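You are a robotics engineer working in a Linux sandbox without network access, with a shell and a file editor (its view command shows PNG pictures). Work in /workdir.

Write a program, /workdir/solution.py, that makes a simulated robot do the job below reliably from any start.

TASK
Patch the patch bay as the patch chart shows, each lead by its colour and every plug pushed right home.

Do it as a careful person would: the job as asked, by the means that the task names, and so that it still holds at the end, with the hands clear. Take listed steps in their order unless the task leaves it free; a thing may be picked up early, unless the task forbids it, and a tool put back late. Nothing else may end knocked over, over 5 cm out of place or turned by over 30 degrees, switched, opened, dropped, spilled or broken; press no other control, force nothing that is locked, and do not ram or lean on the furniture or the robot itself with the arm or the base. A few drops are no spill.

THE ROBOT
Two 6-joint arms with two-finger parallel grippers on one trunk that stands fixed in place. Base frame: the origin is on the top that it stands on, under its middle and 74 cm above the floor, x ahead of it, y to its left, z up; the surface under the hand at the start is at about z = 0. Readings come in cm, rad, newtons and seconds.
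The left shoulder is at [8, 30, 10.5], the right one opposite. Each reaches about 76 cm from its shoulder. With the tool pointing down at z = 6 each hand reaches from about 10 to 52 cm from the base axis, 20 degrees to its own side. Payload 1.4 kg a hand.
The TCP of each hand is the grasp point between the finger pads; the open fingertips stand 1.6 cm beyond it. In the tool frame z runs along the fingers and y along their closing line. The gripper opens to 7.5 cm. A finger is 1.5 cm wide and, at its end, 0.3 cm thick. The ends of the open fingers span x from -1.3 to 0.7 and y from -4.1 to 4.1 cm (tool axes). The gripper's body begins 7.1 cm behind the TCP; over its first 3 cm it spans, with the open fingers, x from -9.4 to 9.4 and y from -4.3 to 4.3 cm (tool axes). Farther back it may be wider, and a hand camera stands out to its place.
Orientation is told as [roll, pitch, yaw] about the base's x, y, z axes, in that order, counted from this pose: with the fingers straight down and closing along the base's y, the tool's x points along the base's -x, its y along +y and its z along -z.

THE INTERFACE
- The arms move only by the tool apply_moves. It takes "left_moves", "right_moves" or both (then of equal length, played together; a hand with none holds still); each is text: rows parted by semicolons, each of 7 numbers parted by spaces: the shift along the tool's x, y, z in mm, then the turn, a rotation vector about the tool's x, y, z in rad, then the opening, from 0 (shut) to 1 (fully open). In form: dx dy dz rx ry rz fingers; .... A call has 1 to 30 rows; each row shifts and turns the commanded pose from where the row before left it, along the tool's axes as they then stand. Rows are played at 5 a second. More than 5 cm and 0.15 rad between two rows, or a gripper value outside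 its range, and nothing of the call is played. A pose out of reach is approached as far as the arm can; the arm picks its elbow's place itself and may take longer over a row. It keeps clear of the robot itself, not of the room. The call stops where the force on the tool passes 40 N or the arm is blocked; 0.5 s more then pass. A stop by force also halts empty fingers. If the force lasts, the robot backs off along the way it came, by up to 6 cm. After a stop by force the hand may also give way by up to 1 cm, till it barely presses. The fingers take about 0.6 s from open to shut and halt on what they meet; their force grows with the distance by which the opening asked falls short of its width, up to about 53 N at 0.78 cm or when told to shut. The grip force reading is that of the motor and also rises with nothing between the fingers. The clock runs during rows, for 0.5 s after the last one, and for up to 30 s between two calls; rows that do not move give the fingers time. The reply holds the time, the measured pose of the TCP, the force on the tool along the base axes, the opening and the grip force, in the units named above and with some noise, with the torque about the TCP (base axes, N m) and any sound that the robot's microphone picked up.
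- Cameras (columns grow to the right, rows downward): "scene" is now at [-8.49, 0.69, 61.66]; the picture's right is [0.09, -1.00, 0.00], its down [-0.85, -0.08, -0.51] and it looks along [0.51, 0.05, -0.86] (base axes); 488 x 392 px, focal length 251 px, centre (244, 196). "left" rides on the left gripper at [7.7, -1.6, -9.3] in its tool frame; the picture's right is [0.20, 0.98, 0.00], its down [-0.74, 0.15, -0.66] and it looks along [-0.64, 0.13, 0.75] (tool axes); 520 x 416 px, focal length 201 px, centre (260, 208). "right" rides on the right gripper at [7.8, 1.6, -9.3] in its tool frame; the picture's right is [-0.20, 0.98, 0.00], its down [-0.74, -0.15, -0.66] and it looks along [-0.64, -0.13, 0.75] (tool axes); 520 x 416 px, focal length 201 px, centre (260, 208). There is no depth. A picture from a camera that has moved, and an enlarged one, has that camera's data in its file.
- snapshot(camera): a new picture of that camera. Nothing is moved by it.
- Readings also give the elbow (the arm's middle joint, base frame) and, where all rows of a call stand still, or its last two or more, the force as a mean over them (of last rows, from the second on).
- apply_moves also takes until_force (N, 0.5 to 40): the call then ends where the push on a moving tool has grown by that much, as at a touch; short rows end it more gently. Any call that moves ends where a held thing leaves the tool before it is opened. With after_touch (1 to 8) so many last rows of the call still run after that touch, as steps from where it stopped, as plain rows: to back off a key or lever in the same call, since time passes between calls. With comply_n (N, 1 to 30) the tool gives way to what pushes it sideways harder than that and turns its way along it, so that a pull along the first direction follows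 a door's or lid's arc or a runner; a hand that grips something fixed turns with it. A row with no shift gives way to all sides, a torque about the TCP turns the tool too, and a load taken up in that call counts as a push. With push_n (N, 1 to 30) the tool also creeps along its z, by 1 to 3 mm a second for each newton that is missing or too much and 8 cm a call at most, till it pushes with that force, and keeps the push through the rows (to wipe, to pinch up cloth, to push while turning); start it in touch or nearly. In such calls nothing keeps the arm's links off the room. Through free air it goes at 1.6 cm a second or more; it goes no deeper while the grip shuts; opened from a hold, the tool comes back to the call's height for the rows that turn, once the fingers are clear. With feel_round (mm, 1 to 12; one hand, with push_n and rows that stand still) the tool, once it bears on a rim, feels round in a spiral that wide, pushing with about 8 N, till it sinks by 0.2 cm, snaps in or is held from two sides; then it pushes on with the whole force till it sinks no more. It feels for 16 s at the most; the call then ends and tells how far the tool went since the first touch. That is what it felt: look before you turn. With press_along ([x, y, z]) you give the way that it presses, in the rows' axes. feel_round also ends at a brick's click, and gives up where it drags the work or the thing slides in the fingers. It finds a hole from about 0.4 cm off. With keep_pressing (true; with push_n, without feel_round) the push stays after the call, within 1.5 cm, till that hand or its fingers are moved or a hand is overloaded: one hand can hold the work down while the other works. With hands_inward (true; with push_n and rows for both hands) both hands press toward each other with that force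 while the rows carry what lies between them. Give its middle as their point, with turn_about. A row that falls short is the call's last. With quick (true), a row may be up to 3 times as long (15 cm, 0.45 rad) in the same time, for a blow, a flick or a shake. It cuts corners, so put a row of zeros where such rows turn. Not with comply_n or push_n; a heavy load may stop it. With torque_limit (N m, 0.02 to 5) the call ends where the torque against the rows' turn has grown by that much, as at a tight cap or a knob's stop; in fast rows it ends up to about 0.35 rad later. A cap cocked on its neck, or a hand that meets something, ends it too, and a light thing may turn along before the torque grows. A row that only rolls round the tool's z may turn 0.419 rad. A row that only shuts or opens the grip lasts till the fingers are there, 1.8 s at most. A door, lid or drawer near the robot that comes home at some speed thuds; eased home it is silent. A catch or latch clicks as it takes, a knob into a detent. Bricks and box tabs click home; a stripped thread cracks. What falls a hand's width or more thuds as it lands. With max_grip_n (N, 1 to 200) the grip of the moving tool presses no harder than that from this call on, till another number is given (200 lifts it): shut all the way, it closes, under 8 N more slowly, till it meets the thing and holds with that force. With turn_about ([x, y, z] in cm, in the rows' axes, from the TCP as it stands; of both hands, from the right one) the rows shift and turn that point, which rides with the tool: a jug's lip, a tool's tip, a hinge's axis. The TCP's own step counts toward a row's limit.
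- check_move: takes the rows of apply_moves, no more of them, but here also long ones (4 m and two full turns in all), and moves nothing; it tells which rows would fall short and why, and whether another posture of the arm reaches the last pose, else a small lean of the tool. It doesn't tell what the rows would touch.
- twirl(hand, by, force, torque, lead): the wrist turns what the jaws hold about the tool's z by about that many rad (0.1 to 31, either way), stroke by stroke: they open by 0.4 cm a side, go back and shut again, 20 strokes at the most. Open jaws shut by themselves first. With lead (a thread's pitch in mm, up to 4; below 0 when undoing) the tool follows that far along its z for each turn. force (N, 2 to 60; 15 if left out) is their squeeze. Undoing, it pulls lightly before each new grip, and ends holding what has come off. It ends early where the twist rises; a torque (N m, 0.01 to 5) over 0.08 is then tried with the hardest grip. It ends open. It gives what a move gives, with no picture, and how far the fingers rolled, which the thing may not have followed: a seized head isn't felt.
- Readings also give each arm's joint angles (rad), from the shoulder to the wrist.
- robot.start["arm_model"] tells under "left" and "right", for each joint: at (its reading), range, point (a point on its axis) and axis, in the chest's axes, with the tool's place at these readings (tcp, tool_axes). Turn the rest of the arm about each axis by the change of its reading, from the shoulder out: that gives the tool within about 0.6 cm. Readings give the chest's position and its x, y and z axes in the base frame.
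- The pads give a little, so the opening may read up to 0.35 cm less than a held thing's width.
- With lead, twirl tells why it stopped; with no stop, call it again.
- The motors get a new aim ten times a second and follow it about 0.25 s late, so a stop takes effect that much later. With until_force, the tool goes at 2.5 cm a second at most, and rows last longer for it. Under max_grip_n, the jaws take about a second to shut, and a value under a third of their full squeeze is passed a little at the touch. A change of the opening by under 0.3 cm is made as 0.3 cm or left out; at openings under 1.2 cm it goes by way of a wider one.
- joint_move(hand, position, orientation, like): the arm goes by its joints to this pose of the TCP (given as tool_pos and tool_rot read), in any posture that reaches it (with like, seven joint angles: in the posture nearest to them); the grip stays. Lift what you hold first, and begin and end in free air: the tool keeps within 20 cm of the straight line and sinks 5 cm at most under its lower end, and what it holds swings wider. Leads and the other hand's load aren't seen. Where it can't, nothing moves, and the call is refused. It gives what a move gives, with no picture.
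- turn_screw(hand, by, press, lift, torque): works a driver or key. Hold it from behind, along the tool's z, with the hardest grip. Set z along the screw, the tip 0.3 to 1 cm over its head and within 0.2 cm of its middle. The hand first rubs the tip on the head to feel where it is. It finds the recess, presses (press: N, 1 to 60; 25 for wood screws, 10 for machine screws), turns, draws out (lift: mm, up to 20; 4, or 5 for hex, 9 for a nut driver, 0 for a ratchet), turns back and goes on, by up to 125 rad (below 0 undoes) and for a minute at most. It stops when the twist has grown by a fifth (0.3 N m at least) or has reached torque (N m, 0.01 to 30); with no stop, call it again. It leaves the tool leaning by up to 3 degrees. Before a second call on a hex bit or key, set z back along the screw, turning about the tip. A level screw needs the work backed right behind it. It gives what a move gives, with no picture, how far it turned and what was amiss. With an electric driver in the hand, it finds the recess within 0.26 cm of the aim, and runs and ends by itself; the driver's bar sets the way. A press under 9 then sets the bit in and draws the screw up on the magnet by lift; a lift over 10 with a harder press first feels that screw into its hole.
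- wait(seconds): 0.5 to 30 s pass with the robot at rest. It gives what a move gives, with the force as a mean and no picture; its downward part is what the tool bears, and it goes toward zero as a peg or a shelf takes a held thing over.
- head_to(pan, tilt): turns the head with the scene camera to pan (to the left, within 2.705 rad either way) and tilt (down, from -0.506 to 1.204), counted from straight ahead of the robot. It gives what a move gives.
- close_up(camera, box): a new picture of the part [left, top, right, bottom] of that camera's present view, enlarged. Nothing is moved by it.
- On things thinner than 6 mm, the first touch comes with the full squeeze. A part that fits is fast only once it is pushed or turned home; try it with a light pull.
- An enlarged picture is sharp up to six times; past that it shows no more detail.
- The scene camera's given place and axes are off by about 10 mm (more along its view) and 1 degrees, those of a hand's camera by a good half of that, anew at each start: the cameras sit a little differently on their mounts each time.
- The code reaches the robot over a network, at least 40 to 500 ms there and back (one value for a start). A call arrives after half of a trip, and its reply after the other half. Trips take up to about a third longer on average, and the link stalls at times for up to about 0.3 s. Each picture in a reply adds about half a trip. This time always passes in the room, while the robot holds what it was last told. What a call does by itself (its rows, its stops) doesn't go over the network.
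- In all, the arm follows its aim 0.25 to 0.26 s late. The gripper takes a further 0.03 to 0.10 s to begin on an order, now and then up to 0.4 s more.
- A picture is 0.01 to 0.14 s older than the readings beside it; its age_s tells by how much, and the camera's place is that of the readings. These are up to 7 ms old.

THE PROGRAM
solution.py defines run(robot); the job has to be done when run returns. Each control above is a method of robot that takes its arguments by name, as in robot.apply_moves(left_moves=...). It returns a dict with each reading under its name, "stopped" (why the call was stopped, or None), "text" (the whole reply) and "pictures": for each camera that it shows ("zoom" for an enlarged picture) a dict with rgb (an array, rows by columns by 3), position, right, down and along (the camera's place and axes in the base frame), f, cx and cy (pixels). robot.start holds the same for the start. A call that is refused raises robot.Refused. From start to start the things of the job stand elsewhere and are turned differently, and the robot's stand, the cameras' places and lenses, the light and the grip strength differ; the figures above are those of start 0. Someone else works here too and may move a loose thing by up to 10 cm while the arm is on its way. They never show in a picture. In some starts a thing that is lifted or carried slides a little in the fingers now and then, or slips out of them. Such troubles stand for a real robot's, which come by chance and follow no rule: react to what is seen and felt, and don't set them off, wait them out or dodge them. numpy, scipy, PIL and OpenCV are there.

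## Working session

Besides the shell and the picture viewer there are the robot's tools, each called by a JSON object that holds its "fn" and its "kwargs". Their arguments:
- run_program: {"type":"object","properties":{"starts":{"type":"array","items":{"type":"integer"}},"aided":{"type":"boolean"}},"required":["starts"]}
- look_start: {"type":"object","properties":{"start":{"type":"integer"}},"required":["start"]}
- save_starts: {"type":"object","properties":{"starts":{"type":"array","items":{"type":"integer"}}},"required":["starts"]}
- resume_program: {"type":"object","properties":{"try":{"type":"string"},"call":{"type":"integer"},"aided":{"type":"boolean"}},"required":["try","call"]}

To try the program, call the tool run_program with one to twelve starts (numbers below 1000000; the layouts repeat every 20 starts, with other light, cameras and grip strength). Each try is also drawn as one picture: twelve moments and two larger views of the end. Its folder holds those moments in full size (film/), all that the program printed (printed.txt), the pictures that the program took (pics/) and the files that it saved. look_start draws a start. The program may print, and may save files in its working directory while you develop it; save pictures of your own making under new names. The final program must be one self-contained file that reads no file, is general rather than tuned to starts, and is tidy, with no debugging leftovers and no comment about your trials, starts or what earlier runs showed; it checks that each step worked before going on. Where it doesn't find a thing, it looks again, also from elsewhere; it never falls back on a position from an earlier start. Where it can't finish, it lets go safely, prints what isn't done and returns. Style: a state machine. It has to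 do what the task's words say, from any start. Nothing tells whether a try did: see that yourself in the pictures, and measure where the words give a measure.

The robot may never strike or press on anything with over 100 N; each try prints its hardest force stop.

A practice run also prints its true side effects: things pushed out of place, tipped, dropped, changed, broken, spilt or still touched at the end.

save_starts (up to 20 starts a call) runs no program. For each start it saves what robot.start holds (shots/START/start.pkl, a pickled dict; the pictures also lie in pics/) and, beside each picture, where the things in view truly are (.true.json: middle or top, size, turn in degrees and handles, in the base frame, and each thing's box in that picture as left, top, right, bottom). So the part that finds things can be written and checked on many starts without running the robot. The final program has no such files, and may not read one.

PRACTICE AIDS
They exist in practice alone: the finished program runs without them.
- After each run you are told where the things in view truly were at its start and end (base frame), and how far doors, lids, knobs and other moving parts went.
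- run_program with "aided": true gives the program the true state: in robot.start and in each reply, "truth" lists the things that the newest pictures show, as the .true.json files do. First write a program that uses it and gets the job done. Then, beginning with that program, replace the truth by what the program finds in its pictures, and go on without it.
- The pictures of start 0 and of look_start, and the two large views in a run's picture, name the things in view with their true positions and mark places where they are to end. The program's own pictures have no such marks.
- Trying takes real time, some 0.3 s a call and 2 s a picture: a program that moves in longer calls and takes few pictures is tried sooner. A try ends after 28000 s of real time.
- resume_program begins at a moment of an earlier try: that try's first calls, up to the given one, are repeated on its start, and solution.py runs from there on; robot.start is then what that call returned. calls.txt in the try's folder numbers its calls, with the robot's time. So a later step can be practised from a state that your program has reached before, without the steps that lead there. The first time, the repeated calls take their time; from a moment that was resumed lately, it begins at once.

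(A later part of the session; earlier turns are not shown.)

```bash
cd /workdir; cat src/g_plan.py
```

```text
# ---------------------------------------------------------------- planning

PIN_GAP, BARREL_GAP, TIGHT_GAP, LOOKING_GAP, WIDE_GAP, LETTING_GAP = 2.2, 2.8, 2.0, 3.5, 5.0, 2.5
PIN_GRIP = TIP - 0.45                  # where along a plug the TCP stands to take its pin
HOLD = np.array([0.2, 0.0, 0.7])       # the barrel's middle in the hand that plugs it in
HOLD_ANGLE = 30                        # between that hand's fingers and the plug, in degrees
CABLE = 32.0                           # how far a plug has to go to draw all of its lead along
HELD = Plug(HOLD, np.array([np.sin(np.radians(HOLD_ANGLE)), 0, np.cos(np.radians(HOLD_ANGLE))]), 1.0)
BOARD_HALF = 19.5                      # half the width of the chart's board
TETHER = 21.0                          # how far a plug can be taken from its lead's other one
TAUT = 27.0                            # how far it can be before the lead is strained
HANG_Z = 33.0                          # the height from which a lead hangs free
DRAG = 28.0                            # how far its upper plug is then taken aside on the way down
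SPAN = 18.0                            # how far behind that the lower one comes to lie
# How far from there it may land, as (along the lead, across it, turned by), and how much each case counts.
SCATTER, SCATTER_WEIGHTS = np.array([(0, 0, 0), (-2, 5, 20), (-2, -5, -20), (5, 0, 0)]), np.array([0.35, 0.25, 0.25, 0.15])
ARCH = 10.0                            # how high over the panel a patched lead stands
BOOT = 1.4                             # how far a plug is stiff behind its barrel
PUSHES = (14, 18, 20, 22, 24)          # newtons, one for each round of rocking a plug in
WHIMS = 5000                           # the most choices that one decision has
# Balls that the robot keeps its hands out of: the arms' feet and the mast.
TRUNK = np.array([(2.9, y, 3.7, 9.8) for y in (30, -30)] + [(0, 0, z, 4.5) for z in range(4, 45, 4)])
Grasp = namedtuple('Grasp', 'cost side pose gap')
Meeting = namedtuple('Meeting', 'give yaws')


@functools.lru_cache(maxsize=None)
def finger_balls(gap):
    """Balls (x, y, z, radius) that fill the two fingers, in the tool's axes."""
    balls = []
    for depth in (0.2, 1.0, 2.0, 3.2, 4.5, 6.0, 7.5):
        radius = min(0.15 + 0.12 * depth, 1.0)
        for x in np.linspace(radius - 0.5 - 0.87 * depth, 0.7 - radius, 2 + int(0.6 * depth)):
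            balls += [(x, y * (gap / 2 + radius), FINGER_END - depth, radius) for y in (-1, 1)]
    return np.array(balls)


@functools.lru_cache(maxsize=None)
def body_balls(side):
    """The same for the gripper's rail, its motor and its camera."""
    rail = [(x, y, -8.4, 1.3) for x in (-8.1, -5, -2, 1) for y in (-4.3, -1.5, 1.5, 4.3)]
    return np.array(rail + [(-4.4, 0, -12.5, 4.0), (5, -side, -11.5, 1.2), (8.6, -1.7 * side, -10.3, 2.4)])


def plug_balls(plug):
    places = [(TIP - 0.3, PIN_RADIUS), (3.0, PIN_RADIUS), (2.0, PIN_RADIUS)]
    places += [(along, BARREL_RADIUS) for along in (1.0, 0.0, -1.0)]
    return np.array([(*(plug.centre + along * plug.axis), radius) for along, radius in places])


def moved_balls(balls, pose):
    return np.column_stack([pose.p + balls[:, :3] @ pose.R.T, balls[:, 3]])


def lowest(balls):
    return (balls[:, 2] - balls[:, 3]).min()


def apart(balls, others):
    return (np.linalg.norm(balls[:, None, :3] - others[:, :3], axis=-1) - balls[:, 3:] - others[:, 3]).min()


def rod(a, b):
    return np.column_stack([np.linspace(a, b, 10), np.full(10, 4.0)])


class Figure:
    """Balls that fill an arm whose tool is at a pose."""

    def __init__(self, side, pose, gap, held=None):
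        joints = links(side, joints_for(side, pose))[0]
        ends, shoulder = finger_balls(round(gap, 1)), SHOULDER * [1, side, 1]
        self.ends = moved_balls(ends if held is None else np.vstack([ends, plug_balls(held)]), pose)
        self.body = np.vstack([moved_balls(body_balls(side), pose), np.column_stack([joints, (6.0, 4.8, 3.5, 3.0)])])
        self.upper_arm = rod(shoulder + SHOULDER_OFFSET * unit((joints[1] - shoulder) * [1, 1, 0]), joints[0])
        self.whole = np.vstack([self.ends, self.body, self.upper_arm, rod(*joints[:2])])
        # The robot guards its own limbs against a coarser shape of the hand.
        self.guard = moved_balls(np.array([(7.8, -2.1 * side, -11.2, 2.3), (-3.0, 0, -5.3, 7.4)]), pose)

    def apart(self, other):
        return apart(self.whole, other.whole) - 2.0

    def from_trunk(self):
        return apart(self.guard, np.vstack([self.upper_arm, TRUNK]))


class Room:
    """What the hands have to keep clear of."""

    def __init__(self, arms):
        self.arms = arms
        self.bay = self.board = Pose(np.array([200.0, 0, 0]), np.eye(3))
        self.edges = []        # of the table, where the walls are
        self.seated = {}       # colour by jack, as (row, column)
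        self.loose = []        # (colour, plug)
        self.whims = np.zeros(WHIMS)

    def vary(self, setbacks):
        """Draws small costs for the choices to come, so that what has failed isn't repeated exactly."""
        self.whims = np.random.default_rng(int(2 * setbacks)).normal(0, min(0.2 * setbacks, 0.45), WHIMS)

    def mouth(self, jack):
        return self.bay.p + self.bay.R @ JACKS[jack]

    def from_bay(self, points):
        beyond = np.abs((points - self.bay.p) @ self.bay.R)[..., :2] - BAY_HALF
        beyond = np.concatenate([beyond, points[..., 2:] - PANEL_Z - 0.1], axis=-1)
        return np.linalg.norm(np.maximum(beyond, 0), axis=-1) + np.minimum(beyond.max(axis=-1), 0)

    def catch(self, plug):
        """Where a lead that runs straight back from this plug meets the bay, and how far it is under it."""
        line = plug.centre * [1, 1, 0] - np.arange(2, 17.5, 0.5)[:, None] * heading(bearing(plug.axis))
        distances = self.from_bay(line + UP)
        return line[np.argmax(distances <= max(distances.min(), 0))], 0.5 * np.sum(distances < 0.5)

    def space(self, balls):
        """The least distance of these balls from the bay, its plugs, the chart's board and the walls."""
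        points = balls[:, :3]
        distances = [self.from_bay(points)] + [np.sign(a) * (a + b * points[:, 0] - points[:, 1]) for a, b in self.edges]
        behind, along, _ = ((points - self.board.p) @ self.board.R).T
        distances.append(np.maximum(-behind, np.abs(along) - BOARD_HALF))
        for jack in self.seated:
            away = points - self.mouth(jack)
            away[:, 2] -= np.clip(away[:, 2], 0, 2 * BARREL_HALF + BOOT)
            distances.append(np.linalg.norm(away, axis=1) - BARREL_RADIUS)
        return (np.min(distances, axis=0) - balls[:, 3]).min()

    def clearance(self, side, pose, gap, held=None, floor=-9.0, alone=False):
        """How near the arm comes to anything; fingers and a held plug may go down to `floor`.

        `alone` leaves out the other arm, which will be elsewhere by then.
        """
        arm = Figure(side, pose, gap, held)
        return min(arm.from_trunk(), self.space(arm.ends), lowest(arm.ends) - floor,
                   self.space(arm.body) - 0.4, lowest(arm.body) - 2.0,
                   np.inf if alone else arm.apart(self.figure(-side)))

    def in_arches(self, side, pose):
        """How deep a hand is in the space over the bay that the patched leads arch through."""
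        balls = moved_balls(np.vstack([finger_balls(LETTING_GAP), body_balls(side)]), pose)
        return max((balls[:, 3] - self.from_bay(balls[:, :3] - ARCH * UP)).max(), 0) if self.seated else 0

    def figure(self, side):
        arm = self.arms[side]
        return Figure(side, arm.pose, arm.gap, arm.load)

    def awkwardness(self, spots, others):
        """A cost for plugs to lie at these spots: near the bay, the mast, a shoulder or other plugs, or far out."""
        costs = np.maximum(7 - self.from_bay(spots), 0) + 0.2 * np.maximum(np.abs(spots[:, 1]) - 18, 0)
        costs += np.maximum(13 - np.hypot(spots[:, 0], spots[:, 1]), 0) + np.maximum(8 - spots[:, 0], 0)
        costs += np.maximum(21 - np.hypot(spots[:, 0] - SHOULDER[0], np.abs(spots[:, 1]) - SHOULDER[1]), 0)
        for other in others:
            costs += np.maximum(6 - np.linalg.norm(spots - other.centre - other.axis, axis=1), 0)
        return costs

    def others(self, plug):
        """The loose plugs but that one."""
        return [other for _, other in self.loose if np.linalg.norm(other.centre - plug.centre) > 1.2]

    def crowding(self, pose, gap, others):
        """How near the fingers come to other plugs."""
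        return min((apart(moved_balls(finger_balls(round(gap, 1)), pose), plug_balls(other)) for other in others), default=np.inf)


def arc(side, a, b, step=3.0):
    """Poses from a, which is left out, to b, along which all joints turn evenly."""
    qa, qb = joints_for(side, a), joints_for(side, b)
    count = int(np.ceil(max(np.abs(qb - qa).max() / 0.11, np.linalg.norm(b.p - a.p) / step,
                            np.linalg.norm(rotvec(a.R.T @ b.R)) / 0.11, 1)))
    return [links(side, qa + k / count * (qb - qa))[1] for k in range(1, count)] + [b]


def sweep(side, a, b, step=3.0):
    """Poses along the line from a to b that turn the tool the way its joints can go."""
    curved = arc(side, a, b, step)
    straight = [eased(side, Pose(a.p + k / len(curved) * (b.p - a.p), pose.R)) for k, pose in enumerate(curved[:-1], 1)]
    return [pose if leeway(joints_for(side, pose)) > 0 else other for pose, other in zip(straight, curved)] + [b]


def ways_between(side, start, goal):
    """Ways that go up, across and down, from the lowest up; then ones that swing wide, in ever larger detours."""
    for crossing, level in itertools.product((sweep, arc), (0, 7, 9, 11, 13, 15.5, 18, 21, 25)):
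        if not 0 < level < min(start.p[2], goal.p[2]):
            up, down = (eased(side, shifted(pose, UP * (level - pose.p[2]))) if level > pose.p[2] else pose
                        for pose in (start, goal))
            yield sweep(side, start, up) * (up is not start), crossing(side, up, down), sweep(side, down, goal) * (down is not goal)
    middle, random = (joints_for(side, start) + joints_for(side, goal)) / 2, np.random.default_rng(0)
    for spread in np.linspace(0.1, 0.6, 80):
        via = pose_at(side, middle + spread * random.normal(size=6))
        if leeway(joints_for(side, via)) > 0.04:
            yield [], arc(side, start, via) + arc(side, via, goal), []


def routes(room, arm, start, goal, alone=False):
    """Ways to a pose: the clear ones that also shun the patched leads, then the nearly clear ones."""
    def clearance(pose):
        return room.clearance(arm.side, pose, max(arm.gap, arm.opening * STROKE), arm.load, 1.0, alone)

    def brushing(poses):
        return max(room.in_arches(arm.side, pose) for pose in poses)

    wanted, allowed, tight = min(1.5, clearance(start) - 0.2, clearance(goal) - 0.2), brushing([start, goal]) + 1, []
    for up, across, down in ways_between(arm.side, start, goal):
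        poses = up + across + down
        least, excess = min(clearance(pose) for pose in poses), max(brushing(poses) - allowed, 0)
        if least >= wanted and clearance(across[len(across) // 2]) >= min(1.5, wanted + 1) and not excess:
            yield poses
        elif least > min(wanted - 0.8, 0.3):
            tight.append((0.02 * len(poses) + 0.2 * excess - min(least, 1.5), poses))
    yield from (poses for _, poses in sorted(tight, key=lambda way: way[0]))


def route(room, arm, start, goal, alone=False, allowed=lambda way: True):
    """The first of those ways that is allowed."""
    ways = []
    for way in itertools.islice(routes(room, arm, start, goal, alone), 12):
        if allowed(way):
            return way
        ways.append(way)
    if not ways:
        raise Setback(f'there is no clear way for the {arm.hand} arm')
    return ways[0]


def in_step(ways):
    """Ways for both hands, one of them held back so that they stay apart and don't strain the lead between them."""
    ways = {arm: [arm.pose, *poses] for arm, poses in ways.items()}
    figures = [[Figure(arm.side, pose, 1.3, arm.load) for pose in poses] for arm, poses in ways.items()]
    rears = [[rear(placed(arm.load, pose)) for pose in poses] for arm, poses in ways.items()]
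    counts = np.array([len(poses) for poses in ways.values()])

    def beats(delay):
        delays = np.maximum([delay, -delay], 0)
        return np.clip(np.arange(1, (counts + delays).max())[:, None] - delays, 0, counts - 1)

    def merit(delay):
        return min(min(figures[0][i].apart(figures[1][j]), TAUT - np.linalg.norm(rears[0][i] - rears[1][j]), 3)
                   for i, j in beats(delay)) - 0.02 * abs(delay)

    best = beats(max(range(1 - counts[0], counts[1]), key=merit))
    return {arm: [poses[k] for k in order] for (arm, poses), order in zip(ways.items(), best.T)}


def parked(side):
    """Where an arm is out of the scene camera's way. Its elbow then stands out behind, so it mustn't swing."""
    return Pose(np.array([26.0, 30.0 * side, 32.0]), tool_axes(0, 65))


def ready(side):
    """Where an arm goes into and out of its parked pose."""
    return Pose(np.array([29.0, 28.0 * side, 20.0]), tool_axes(0, 20))


def across_plug(plug, along, ahead, pitch, roll):
    """The tool's pose with the fingertips just past a lying plug's axis, `along` cm from the barrel's middle.

    The camera is on the pin's side if `ahead` is 1, and on the cable's side if it is -1.
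    """
    x = ahead * plug.axis
    z = unit(x * x[2] - UP)
    axes = turn(np.radians(roll) * x) @ np.column_stack([x, np.cross(z, x), z]) @ turn([0, -np.radians(pitch), 0])
    pose = Pose(plug.centre + along * plug.axis - 0.9 * axes[:, 2], axes)
    return shifted(pose, UP * max(-0.1 - lowest(moved_balls(finger_balls(0.6), pose)), 0))


def best_grasp(room, plug, sides, by_pin, least=0.2):
    """The best way to take a lying plug by its pin, or else by its barrel; None if there is none."""
    if by_pin:
        ways = itertools.product([PIN_GAP], [PIN_GRIP], [1], (0, 6, -6, -12), (0, 10, -10, 20, -20))
    else:
        ways = itertools.product((BARREL_GAP, TIGHT_GAP), [0.3], (1, -1), range(-30, 31, 15), (0, 17, -17))
    others, found = room.others(plug), []
    for whim, (gap, *way) in zip(room.whims, ways):
        pose = across_plug(plug, *way)
        above = shifted(pose, -2.5 * pose.R[:, 2])
        for side in sides:
            free = min(leeway(joints_for(side, pose)), leeway(joints_for(side, above)))
            if free < 0.04:
                continue
            clear = min(room.clearance(side, pose, gap), room.clearance(side, above, gap) + 0.4, room.crowding(pose, gap, others) + 0.5)
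            # The fingertips may graze the bay's wall to get in behind a barrel.
            if not by_pin and room.from_bay(pose.p) < 3:
                clear += 0.8
            if clear > least:
                cost = (0.03 * (abs(way[2]) + abs(way[3])) + 0.4 * (gap == TIGHT_GAP) - 4 * min(free, 0.25)
                        - 1.5 * min(clear, 1.6) + 0.02 * flat_distance(pose.p, SHOULDER * [1, side, 1]) + 0.5 * whim)
                found.append(Grasp(cost, side, pose, gap))
    return min(found, key=lambda grasp: grasp.cost, default=None)


def way_out(room, side, start, held, catch):
    """Poses that draw all of a lead out from where it is caught under the bay.

    The pull is steep: that takes the bay's weight off the cable, where a flat one would drag the bay along.
    """
    plug, best = placed(held, start), (-np.inf, [start])
    for whim, (swing, rise) in zip(room.whims, itertools.product(range(-75, 76, 15), (0.8, 1.2, 1.8, 2.6))):
        way = heading(bearing(plug.axis) + swing)
        outward = room.from_bay(catch + 5 * way + UP) - room.from_bay(catch + UP)
        path, end = [start], catch + (CABLE + 4) * unit(way + rise * UP)
        for pose in steps(start, shifted(start, end - plug.centre), 1.8, 1):
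            pose = eased(side, Pose(pose.p, about_z(np.clip(swing, -5 * len(path), 5 * len(path))) @ start.R))
            if (leeway(joints_for(side, pose)) < 0.04 or pose.p[0] < 8
                    or room.clearance(side, pose, 1.3, held) < min(0.4 * len(path), 1.5)):
                break
            path.append(pose)
        merit = np.linalg.norm(path[-1].p - catch) - 0.02 * abs(swing) - abs(rise - 1.5) + 0.8 * outward + 3 * whim
        best = max(best, (merit, path), key=lambda item: item[0])
    return best[1]


def resting_pose(room, side, pose, held, pickers, anchor, reach):
    """Where a hand can lay its plug down so that one of the pickers can take its pin; None if nowhere."""
    now = placed(held, pose)
    others = room.others(now)
    spots = np.mgrid[16:42:2.0, -36:37:2.0, 0.7:1].reshape(3, -1).T
    costs = 0.1 * np.linalg.norm(spots - now.centre, axis=1) + room.awkwardness(spots, others) + room.whims[:len(spots)]
    costs += 0.8 * np.maximum(np.linalg.norm((spots - anchor)[:, :2], axis=1) - reach, 0)
    turns = sorted(range(-170, 180, 20), key=abs)
    ways = sorted((cost + 0.008 * abs(a), k, a) for k, cost in enumerate(costs) if cost < costs.min() + 6 for a in turns)
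    slope = np.degrees(np.arctan2(held.axis[2], abs(held.axis[0]))) * np.sign(held.axis[0])
    for _, k, angle in ways[:3000]:
        lying = Plug(spots[k], heading(bearing(now.axis) + angle), 1.0)
        pick = across_plug(lying, PIN_GRIP, 1, 0, 0)
        if not any(leeway(joints_for(s, pick)) > 0.2 and room.clearance(s, pick, PIN_GAP, alone=True) > 3 for s in pickers):
            continue
        for pitch in sorted(range(-30, 31, 10), key=lambda a: abs(a + slope))[:3]:
            axes = tool_axes(bearing(-np.sign(held.axis[0]) * lying.axis), pitch)
            lay = Pose(lying.centre - axes @ held.centre, axes)
            lay = shifted(lay, UP * (0.25 - lowest(moved_balls(np.vstack([finger_balls(1.3), plug_balls(held)]), lay))))
            if (min(leeway(joints_for(side, shifted(lay, UP * z))) for z in (0, 2.5)) > 0.06
                    and room.clearance(side, lay, BARREL_GAP, held) > 1 and room.crowding(lay, BARREL_GAP, others) > 0.5):
                return lay
    return None


def barrel_hold(plug, yaw, angle=HOLD_ANGLE):
    """The pose in which a hand that comes along a bearing holds an upright plug for plugging it in."""
    level = unit(heading(yaw) - plug.axis * (heading(yaw) @ plug.axis))
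    cos, sin = np.cos(np.radians(angle)), np.sin(np.radians(angle))
    x, z = sin * plug.axis - cos * level, cos * plug.axis + sin * level
    axes = np.column_stack([x, np.cross(z, x), z])
    return Pose(plug.centre - axes @ HOLD, axes)


def stand_off(hold, distance):
    """A pose from which the open fingers come sideways onto an upright barrel."""
    return shifted(hold, distance * hold.R @ unit([0.77, 0, -0.64]))


def backed_off(pose):
    return shifted(pose, pose.R @ [1.0, 0, -7.0])


def meeting(room, side, held, end, tethered, discord):
    """Where a hand that holds a pin offers the plug, and along which bearings the other hand tries to take it.

    The cable, whose other plug is at `end`, should neither be slack enough to loop round nor lean toward the taker.
    By the taker's readings the plug will be off by `discord`.
    """
    lean = np.degrees(np.arctan2(held.axis[2], held.axis[0]))
    places = itertools.product(range(14, 31, 2), range(-15, 16, 3), (12, 13.5, 15, 17, 19), (0, -12, 12), (85, 70, 55))
    ways = []
    for whim, (x, y, z, swing, across) in zip(room.whims, places):
        place, yaw = np.array([x, y, z], float), swing + across * side
        distance, from_bay = flat_distance(place, end), room.from_bay(place * [1, 1, 0])
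        cost = (0.3 * z + 0.06 * abs(x - 21) + 0.04 * abs(swing) + 0.02 * (85 - across) + whim
                + 1.8 * max(0.42 - heading(yaw) @ heading(bearing(end - place)), 0))
        if tethered:
            cost += 0.5 * max(distance - TETHER + 3, 0) + 0.1 * max(TETHER - 6 - distance, 0) + 0.02 * abs(y) + 0.12 * max(4 - from_bay, 0)
        else:
            cost += 0.15 * max(SPAN - distance, 0) + 0.03 * abs(y - 6 * side) + 0.2 * max(9 - from_bay, 0)
        ways.append((cost, place, swing, yaw + side * np.array([0, 15, 30 if across < 80 else -15])))
    for _, place, swing, yaws in sorted(ways, key=lambda way: way[0]):
        give = Pose(place, tool_axes(swing - 90 * side, 75 - lean))
        hold = shifted(barrel_hold(placed(held, give), yaws[0]), discord)
        poses = [(side, give), (side, backed_off(give)), (-side, hold), (-side, stand_off(hold, 5))]
        if all(leeway(joints_for(s, pose)) > 0.15 and room.clearance(s, pose, LOOKING_GAP, alone=True) > 1.8 for s, pose in poses):
            return Meeting(give, yaws)
    raise Setback('there is no room to hand the plug over')


def laying_stops(room, arm, spot, away, pickers):
    """Poses in which a hand hangs its lead `away` from a spot, has let it down, and has dragged it there; and their cost."""
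    def fits(pose, least=1.8):
        return leeway(joints_for(arm.side, pose)) > 0.05 * least and room.clearance(arm.side, pose, 1.3, arm.load) > least

    def poses(place, yaws, pitches):
        turns = (tool_axes(-arm.side * yaw, pitch) for pitch in pitches for yaw in yaws)
        return filter(fits, (Pose(place - axes @ HOLD, axes) for axes in turns))

    def cost(end):
        """A cable that leans toward its loose plug lets that lie flat; but the other hand needs room there."""
        figure = Figure(arm.side, end, 1.3, arm.load)
        return placed(arm.load, end).axis @ away + 0.4 * max(2.5 - min(figure.apart(picker) for picker in pickers), 0)

    for hang in itertools.islice(poses(spot * [1, 1, 0] + DRAG * away + HANG_Z * UP, (70, 85, 55), (50, 60)), 1):
        lows = list(poses(spot + 0.45 * DRAG * away, (30, 55, 80), (15, 30)))
        for end in sorted(poses(spot, (15, 40, 65, 90), (0, 15, 30, 45)), key=cost)[:2] if lows else ():
            low = min(lows, key=lambda pose: sum(np.sum(rotvec(pose.R.T @ other.R) ** 2) for other in (hang, end)))
            if all(fits(pose, 0.8) for a, b in ((hang, low), (low, end)) for pose in sweep(arm.side, a, b)[::-2]):
                return cost(end), (hang, low, end)
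    return np.inf, None


def drawing_way(room, arm, others, last):
    """Where a hand goes to lay its lead out for the other hand, and the axes of the laid lead.

    `last` is how the loose plug lay in those axes the last time, if at all: a lead keeps its bend.
    """
    side, grid = arm.side, np.mgrid[12:33:2.0, -27:28:3.0, 45:136:15].reshape(3, -1).T
    spots, aways = grid * [1, 1, 0] + BARREL_RADIUS * UP, heading(-side * grid[:, 2])
    hoisted = np.linspace(arm.pose.p * [1, 1, 0] + UP, spots + DRAG * aways, 8)
    dragged = room.from_bay(np.linspace(hoisted[-1], spots, 12)).min(axis=0)
    landings = SCATTER + (SPAN, 0, 0) if last is None else 0.5 * SCATTER + (*last.centre[:2], bearing(last.axis))
    ends = [spots + along * aways + across * np.cross(UP, aways) for along, across, _ in landings]
    costs = (SCATTER_WEIGHTS @ [room.awkwardness(places, others) for places in ends] + 0.1 * np.maximum(12 - room.from_bay(ends[0]), 0)
             + 0.5 * np.maximum(4.5 - np.minimum(room.from_bay(hoisted[2:]).min(axis=0), dragged), 0) + 0.01 * np.abs(grid[:, 2] - 90)
             + 0.03 * np.linalg.norm(hoisted[-1] - hoisted[0], axis=1) + room.whims[:len(spots)])
    best = (np.inf,)
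    for k in [k for k in np.argsort(costs) if dragged[k] > 1.5 and flat_distance(ends[0][k], SHOULDER * [1, -side, 1]) < 48]:
        if costs[k] > best[0]:
            break
        picks = [across_plug(Plug(places[k], about_z(swing) @ aways[k], 0.0), PIN_GRIP, 1, 0, 0) for places, swing in zip(ends, landings[:, 2])]
        eases = np.array([min(12 * leeway(joints_for(-side, pick)), room.clearance(-side, pick, PIN_GAP, alone=True)) for pick in picks])
        costs[k] += (6 if last is None else 12) * SCATTER_WEIGHTS @ ramp(eases, 1.2, -1.2)
        if costs[k] < best[0] and eases[0] > -0.6:
            cost, stops = laying_stops(room, arm, spots[k] + 6.4 * UP, aways[k], [Figure(-side, pick, PIN_GAP) for pick in picks])
            best = min(best, (costs[k] + cost, stops, Pose(spots[k], about_z(bearing(aways[k])))), key=lambda way: way[0])
    return best[1:]


def waiting_pose(room, arm, poses):
    """Where a hand waits with a lead's second pin while the other takes the first plug to these poses."""
    other = room.arms[-arm.side]
    figures = [Figure(other.side, pose, LETTING_GAP, other.load) for pose in poses]
    rears = np.array([rear(placed(other.load, pose)) for pose in poses])
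    ways = [(0.0, arm.pose)]
    for angle, distance, z, pitch in itertools.product(range(75, 181, 15), range(14, 31, 2), (12, 15, 18), (0, 25, 50)):
        place = rears[-1] * [1, 1, 0] + distance * heading(arm.side * angle) + z * UP
        ways.append((0.015 * abs(angle - 120) + 0.01 * abs(pitch - 25) + 0.1 * abs(z - 13),
                     Pose(place, tool_axes(arm.side * (angle - 180), pitch))))
    spans = [np.linalg.norm(rear(placed(arm.load, pose)) - rears, axis=1).max() for _, pose in ways]
    for k in np.argsort([cost + 0.25 * abs(span - TETHER + 2) for (cost, _), span in zip(ways, spans)]):
        pose = ways[k][1]
        if (spans[k] < TETHER + 2 and leeway(joints_for(arm.side, pose)) > 0.1
                and room.clearance(arm.side, pose, PIN_GAP, arm.load, 6.0, alone=True) > 2
                and all(figure.apart(Figure(arm.side, pose, PIN_GAP, arm.load)) > 3 for figure in figures)):
            return pose
    raise Setback('there is no room for both hands')


def over_jack(panel, jack, held, yaw, height):
    """The tool's pose that has the held plug square to the panel, its tip at a height over a jack."""
    level = unit(UP - held.axis * held.axis[2])
    across = heading(yaw) @ panel.R.T
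    axes = (np.column_stack([-panel.R[:, 2], across, np.cross(across, panel.R[:, 2])])
            @ np.array([held.axis, level, np.cross(held.axis, level)]))
    return Pose(panel.p + panel.R @ (JACKS[jack] + height * UP) - axes @ (held.centre + TIP * held.axis), axes)


def plugging_way(room, arm, jack, held=HELD):
    """How well a hand reaches and sees a jack, and the bearing, counted on the bay, along which it does."""
    mouth = room.mouth(jack)
    empty = np.array([room.mouth(other) for other in np.ndindex(2, 6) if other not in room.seated])

    def merit(yaw):
        home, over, high = (over_jack(room.bay, jack, held, yaw, height) for height in (-PIN_LENGTH, 0.7, 4.0))
        frees, q = np.array([leeway(joints_for(arm.side, pose)) for pose in (home, over, high)]), joints_for(arm.side, home)
        pushing = Figure(arm.side, pose_at(arm.side, q + arm.give(q, -PUSHES[-1] * UP)), 1.3)
        view = arm.lens.placed(over)
        sight = np.linspace(mouth, view.eye, 12)[2:8]
        unhidden = min((flat_distance(point, room.mouth(other)) for point in sight for other in room.seated), default=2.0)
        return (10 * min(frees.min(), 0.35) + 3 * min(frees[0], 0.5) - 8 * np.sum(frees < 0.04) + min(pushing.from_trunk(), 1.5)
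                + 2 * min(room.clearance(arm.side, home, LETTING_GAP, alone=True), 1.2)
                + 0.25 * min(view.shows(empty, 20).sum(), 7) + 1.5 * min(unhidden, 1.6) - 0.01 * abs(yaw + 15 * arm.side)
                + 0.7 * room.whims[yaw])

    return max((merit(yaw), yaw) for yaw in range(-55, 56, 5))
```

```bash
cd /workdir; cat src/a_head.py src/f_arm.py
```

```text
"""Patches a patch bay as its chart shows.

One hand, the giver, picks a lying plug by its pin and stands it up. The other, the taker, takes it by
the barrel, finds the jack with its own camera and rocks the plug in under a firm push until it snaps
home. Meanwhile the giver holds the lead's second plug, so that it can't swing out of reach.
Lengths are in cm, in the robot's base frame unless a name says otherwise.
"""
import copy
import enum
import functools
import itertools
import re
from collections import Counter, namedtuple

import cv2
import numpy as np
from scipy.optimize import least_squares
from scipy.spatial.transform import Rotation

UP = np.array([0.0, 0.0, 1.0])

# A plug: a pin, then a barrel. It is told by the barrel's middle and the direction of the pin.
PIN_LENGTH, PIN_RADIUS = 3.0, 0.32
BARREL_HALF, BARREL_RADIUS = 1.6, 0.7
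TIP = BARREL_HALF + PIN_LENGTH
# Their profiles, as (place along the axis, radius).
BARREL = [(-BARREL_HALF, 0.54), (0.18 - BARREL_HALF, BARREL_RADIUS), (BARREL_HALF - 0.02, BARREL_RADIUS)]
PIN = [(BARREL_HALF, PIN_RADIUS), (TIP - 0.14, PIN_RADIUS), (TIP, 0.2)]
Plug = namedtuple('Plug', 'centre axis score')

# The bay, in its own axes: x to the back, y to the left, z up, from the middle of the panel.
PANEL_Z = 5.8
BAY_HALF = np.array([6.7, 13.8])
JACKS = np.array([[[x, 10.0 - 4.0 * column, 0.0] for column in range(6)] for x in (2.5, -2.5)])
Pose = namedtuple('Pose', 'p R')


def unit(v):
    v = np.asarray(v, float)
    return v / np.linalg.norm(v, axis=-1, keepdims=True)


def turn(rotvec):
    return Rotation.from_rotvec(rotvec).as_matrix()


def rotvec(matrix):
    return Rotation.from_matrix(matrix).as_rotvec()


def turn_onto(a, b):
    """The smallest rotation that takes the unit vector a to b."""
    w = np.cross(a, b)
    return turn(w * np.arctan2(np.linalg.norm(w), a @ b) / max(np.linalg.norm(w), 1e-9))


def heading(degrees):
    a = np.radians(degrees)
    return np.stack([np.cos(a), np.sin(a), 0 * a], -1)


def bearing(v):
    return float(np.degrees(np.arctan2(v[1], v[0])))


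def about_z(degrees):
    return turn(np.radians(degrees) * UP)


def flat_distance(a, b):
    return float(np.hypot(a[0] - b[0], a[1] - b[1]))


def rear(plug):
    return plug.centre - BARREL_HALF * plug.axis


def ramp(x, low, high):
    return np.clip((x - low) / (high - low), 0, 1)


# ---------------------------------------------------------------- the arms

FINGERS_DOWN = np.diag([-1.0, 1.0, -1.0])
SHOULDER, SHOULDER_OFFSET = np.array([6.0, 30.0, 10.5]), 2.0
UPPER_ARM, FOREARM, FOREARM_BEND = 26.4, np.hypot(24.5, 6.0), np.arctan2(6.0, 24.5)
WRIST, WRIST_MOTOR = 7.4, 6.8
TCP_FROM_WRIST = np.array([4.395, 0.0, 16.63])
LOWEST = np.array([-2.583, -1.536, 0.035, -1.536, 0.035, -2.059])
HIGHEST = np.array([3.019, 2.059, 3.054, 1.536, 3.107, 2.059])
SLACK = np.array([4.5, 13, 10, 8, 8, 8]) / 1000        # how far friction keeps a joint behind its aim, rad
STIFFNESS = np.array([80, 80, 80, 10, 10, 10])         # N m / rad
STROKE, FINGER_END = 7.5, 1.6


class Setback(Exception):
    """A step didn't work. Its `strikes` tell how little use it is to try again with the plugs held as they are."""

    def __init__(self, message, strikes=1):
        super().__init__(message)
        self.strikes = strikes


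def tool_axes(yaw, pitch):
    """Fingers that point along a bearing, `pitch` degrees up from straight down."""
    return about_z(yaw) @ turn([0, -np.radians(pitch), 0]) @ FINGERS_DOWN


def shifted(pose, shift):
    return Pose(pose.p + shift, pose.R)


def placed(plug, pose):
    """A plug that is told in a pose's axes, in the base frame."""
    return Plug(pose.p + pose.R @ plug.centre, pose.R @ plug.axis, plug.score)


def within(plug, pose):
    return Plug((plug.centre - pose.p) @ pose.R, plug.axis @ pose.R, plug.score)


def between(a, b, share):
    return Pose(a.p + share * (b.p - a.p), a.R @ turn(share * rotvec(a.R.T @ b.R)))


def steps(a, b, length, angle):
    """Poses from a, which is left out, to b, no farther apart than given."""
    count = int(np.ceil(max(np.linalg.norm(b.p - a.p) / length, np.linalg.norm(rotvec(a.R.T @ b.R)) / angle, 1)))
    return [between(a, b, k / count) for k in range(1, count + 1)]


def joints_for(side, pose):
    """Joint angles for a pose of the left (1) or right (-1) tool; those of the stretched arm if it is too far."""
    x, z = pose.R[:, 0], pose.R[:, 2]
    wrist = pose.p - pose.R @ TCP_FROM_WRIST - SHOULDER * [1, side, 1]
    azimuth = np.arctan2(wrist[1], wrist[0])
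    out = np.array([np.cos(azimuth), np.sin(azimuth), 0])
    dip = np.arctan2(-z[2], z @ out)
    r, h = wrist @ out - SHOULDER_OFFSET - WRIST * np.cos(dip), wrist[2] + WRIST * np.sin(dip)
    span = np.hypot(r, h)
    rise = np.arctan2(h, r) + np.arccos(min((span ** 2 + UPPER_ARM ** 2 - FOREARM ** 2) / (2 * span * UPPER_ARM), 1))
    fore = FOREARM_BEND - np.arctan2(h - UPPER_ARM * np.sin(rise), r - UPPER_ARM * np.cos(rise))
    under = -np.sin(dip) * out - np.cos(dip) * UP
    roll = np.arctan2(-pose.R[:, 1] @ under, x @ under)
    swing = np.arcsin(np.clip(z[1] * out[0] - z[0] * out[1], -1, 1))
    return np.array([-side * azimuth, np.pi / 2 - rise, fore + rise, dip - fore, np.pi / 2 + side * swing, -side * roll])


def leeway(q):
    """How far the joints stay from their ends and the elbow from being stretched, in rad."""
    return min((q - LOWEST).min(), (HIGHEST - q).min(), q[2] - FOREARM_BEND - 0.3)


def links(side, q):
    """The places of the elbow, the forearm's end, the wrist and its motor, and the tool's pose, at these joint angles."""
    out = np.array([np.cos(q[0]), -side * np.sin(q[0]), 0])

    def ray(rise):
        return np.cos(rise) * out + np.sin(rise) * UP

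    fore = q[1] + q[2] - np.pi / 2
    dip, swing, roll = fore + q[3], side * (q[4] - np.pi / 2), -side * q[5]
    elbow = SHOULDER * [1, side, 1] + SHOULDER_OFFSET * out + UPPER_ARM * ray(np.pi / 2 - q[1])
    end = elbow + FOREARM * ray(FOREARM_BEND - fore)
    wrist = end + WRIST * ray(-dip)
    z = np.cos(swing) * ray(-dip) + np.sin(swing) * np.array([-out[1], out[0], 0])
    under = ray(-dip - np.pi / 2)
    x = np.cos(roll) * under + np.sin(roll) * np.cross(z, under)
    axes = np.column_stack([x, np.cross(z, x), z])
    return (elbow, end, wrist, wrist - WRIST_MOTOR * under), Pose(wrist + axes @ TCP_FROM_WRIST, axes)


def pose_at(side, q):
    return links(side, np.clip(q, LOWEST + 0.005, HIGHEST - 0.005))[1]


def eased(side, pose):
    """The pose, leaned toward or away from the shoulder as little as it takes to be within reach."""
    level = unit(np.cross(UP, pose.p - SHOULDER * [1, side, 1]))
    leaned = (Pose(pose.p, turn(np.radians(a) * level) @ pose.R) for a in sorted(range(-45, 46, 3), key=abs))
    return next((other for other in leaned if leeway(joints_for(side, other)) > 0.04), pose)


class Link:
    """The robot, its latest readings and the moves of one arm or both."""

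    def __init__(self, robot):
        self.robot, self.readings = robot, robot.start
        self.snapped = False   # whether a snap has been heard since this was last cleared

    def listen(self, reply):
        self.snapped |= 'snap' in re.findall(r'\w+', reply['text'])
        return reply

    def play(self, moves, free=True):
        """Sends each arm through its aims, one a row. Unless the way should be free, it just ends where the arm can't go on."""
        moves = {arm: [aim for a, b in zip([arm.aim, *aims], aims) for aim in steps(a, b, 4.8, 0.145)]
                 for arm, aims in moves.items()}
        count = max(len(aims) for aims in moves.values())
        for first in range(0, count, 30):
            parts = {arm: (aims + aims[-1:] * count)[first:min(first + 30, count)] for arm, aims in moves.items()}
            self.readings = self.listen(self.robot.apply_moves(**{arm.key: arm.rows(aims) for arm, aims in parts.items()}))
            short = re.search(r'out of reach\D*(\d+)', self.readings['text'])
            stop = self.readings['stopped'] or ('out of reach' if short else '')
            for arm, aims in parts.items():
                arm.aim = aims[-1]
                note_move(arm, self.readings)  #DBG
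                if stop:
                    arm.aim = aims[:int(short[1])][-1] if short and not free else arm.pose
            if not free and (short or 'force' in stop):
                return
            if stop:
                raise Setback(f'a move was cut short: {stop}')

    def follow(self, ways, free=True, push=None):
        """Takes each arm's tool through its poses. `push` is a force for it to bear on what it meets."""
        self.play({arm: arm.aims(poses, push) for arm, poses in ways.items()}, free)
        for arm in ways if free else ():
            q = joints_for(arm.side, arm.pose)
            lag = np.clip(joints_for(arm.side, arm.aim) - q, -1.3 * SLACK, 1.3 * SLACK)
            arm.aim = links(arm.side, q + lag)[1]

    def picture(self, camera, box=None):
        if box is None:
            return self.listen(self.robot.snapshot(camera=camera))['pictures'][camera]
        return self.listen(self.robot.close_up(camera=camera, box=box))['pictures']['zoom']


def zoom_box(view, pixels, margin):
    """A box of the picture's shape that holds these pixels, or as many of them as the picture does."""
    low = np.clip(np.min(pixels, axis=0) - margin, 0, view.size)
    high = np.clip(np.max(pixels, axis=0) + margin, 0, view.size)
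    half = view.size / 2 * np.clip(np.max((high - low) / view.size), 1 / 6, 1)
    middle = np.clip((low + high) / 2, half, view.size - half)
    return [int(x) for x in (*(middle - half), *(middle + half))]


class Arm:
    """One arm with its camera. Aims lead the wanted poses by the joints' friction and give."""

    def __init__(self, link, hand):
        self.link, self.hand, self.key, self.side = link, hand, f'{hand}_moves', 1 if hand == 'left' else -1
        self.aim, self.opening = self.pose, 1.0
        self.load = None       # the plug in the fingers, in the tool's axes
        picture = link.readings['pictures'][hand]
        self.tone = white_balance(picture)
        self.lens = View(picture).within(self.pose)
        self.mount = np.zeros(3)

    @property
    def pose(self):
        position, angles = (self.link.readings[f'{self.hand}_tool_{key}'] for key in ('pos', 'rot'))
        return Pose(np.array(position), Rotation.from_euler('xyz', angles).as_matrix() @ FINGERS_DOWN)

    @property
    def gap(self):
        return self.link.readings[f'{self.hand}_finger_gap']

    def look(self, points=None, margin=0.0):
        """A view in the tool's axes; enlarged around these points of it, with a margin in cm, if any."""
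        box = None
        if points is not None:
            points = np.atleast_2d(points) - self.mount
            scale = self.lens.f / np.linalg.norm(points[0] - self.lens.eye)
            box = zoom_box(self.lens, self.lens.project(points), margin * scale)
        view = View(self.link.picture(self.hand, box), self.tone)
        view.eye, view.axes = self.lens.eye + self.mount, self.lens.axes
        return view

    def rows(self, aims):
        """The text that takes the commanded pose through these aims."""
        rows = ([*10 * (b.p - a.p) @ a.R, *rotvec(a.R.T @ b.R), self.opening] for a, b in zip([self.aim, *aims], aims))
        return ';'.join(' '.join(f'{x:.5f}' for x in row) for row in rows)

    def reaches(self, poses):
        """Whether the robot lets the tool go through these poses."""
        some = poses[::-1][::-(-len(poses) // 30)][::-1]
        return 'every row is in reach' in self.link.robot.check_move(**{self.key: self.rows(some)})['text']

    def aims(self, poses, push):
        """What to ask of the arm for the tool to go through these poses."""
        path = np.array([joints_for(self.side, pose) for pose in (self.pose, *poses)])
        aims = []
        for k in range(1, len(path)):
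            lead = SLACK * np.tanh((path[min(k + 2, len(path) - 1)] - path[max(k - 3, 0)]) / 0.002)
            if push is not None:
                lead = self.give(path[k], push)
            aims.append(pose_at(self.side, path[k] + lead))
        return aims + aims[-1:]

    def follow(self, poses, free=True, push=None):
        self.link.follow({self: poses}, free, push)

    def give(self, q, force):
        """How far each joint gives way under a force at the TCP."""
        here = links(self.side, q)[1].p
        levers = np.array([links(self.side, q + step)[1].p - here for step in 1e-5 * np.eye(6)]) / 1e-3
        return levers @ force / STIFFNESS

    def glide(self, pose, step=1.5, free=True):
        """A straight move at `step` cm a row."""
        self.follow(steps(self.pose, pose, step, 0.06 * step), free=free)

    def settle(self, pose):
        """A short move that is repeated till the tool is there."""
        for _ in range(4):
            self.glide(pose, 0.7)
            if np.linalg.norm(self.pose.p - pose.p) < 0.4:
                return

    def swing_to(self, pose):
        """Goes to a pose in any posture that reaches it."""
        angles = Rotation.from_matrix(pose.R @ FINGERS_DOWN).as_euler('xyz')
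        self.link.readings = self.link.robot.joint_move(hand=self.hand, position=list(pose.p), orientation=list(angles))
        self.aim = self.pose

    def relax(self):
        """Takes off any push."""
        self.link.play({self: steps(self.aim, self.pose, 2.0, 0.08)}, free=False)

    def grip(self, gap):
        self.opening = min(gap / STROKE, 1.0)
        self.link.play({self: [self.aim] * 2}, free=False)
```

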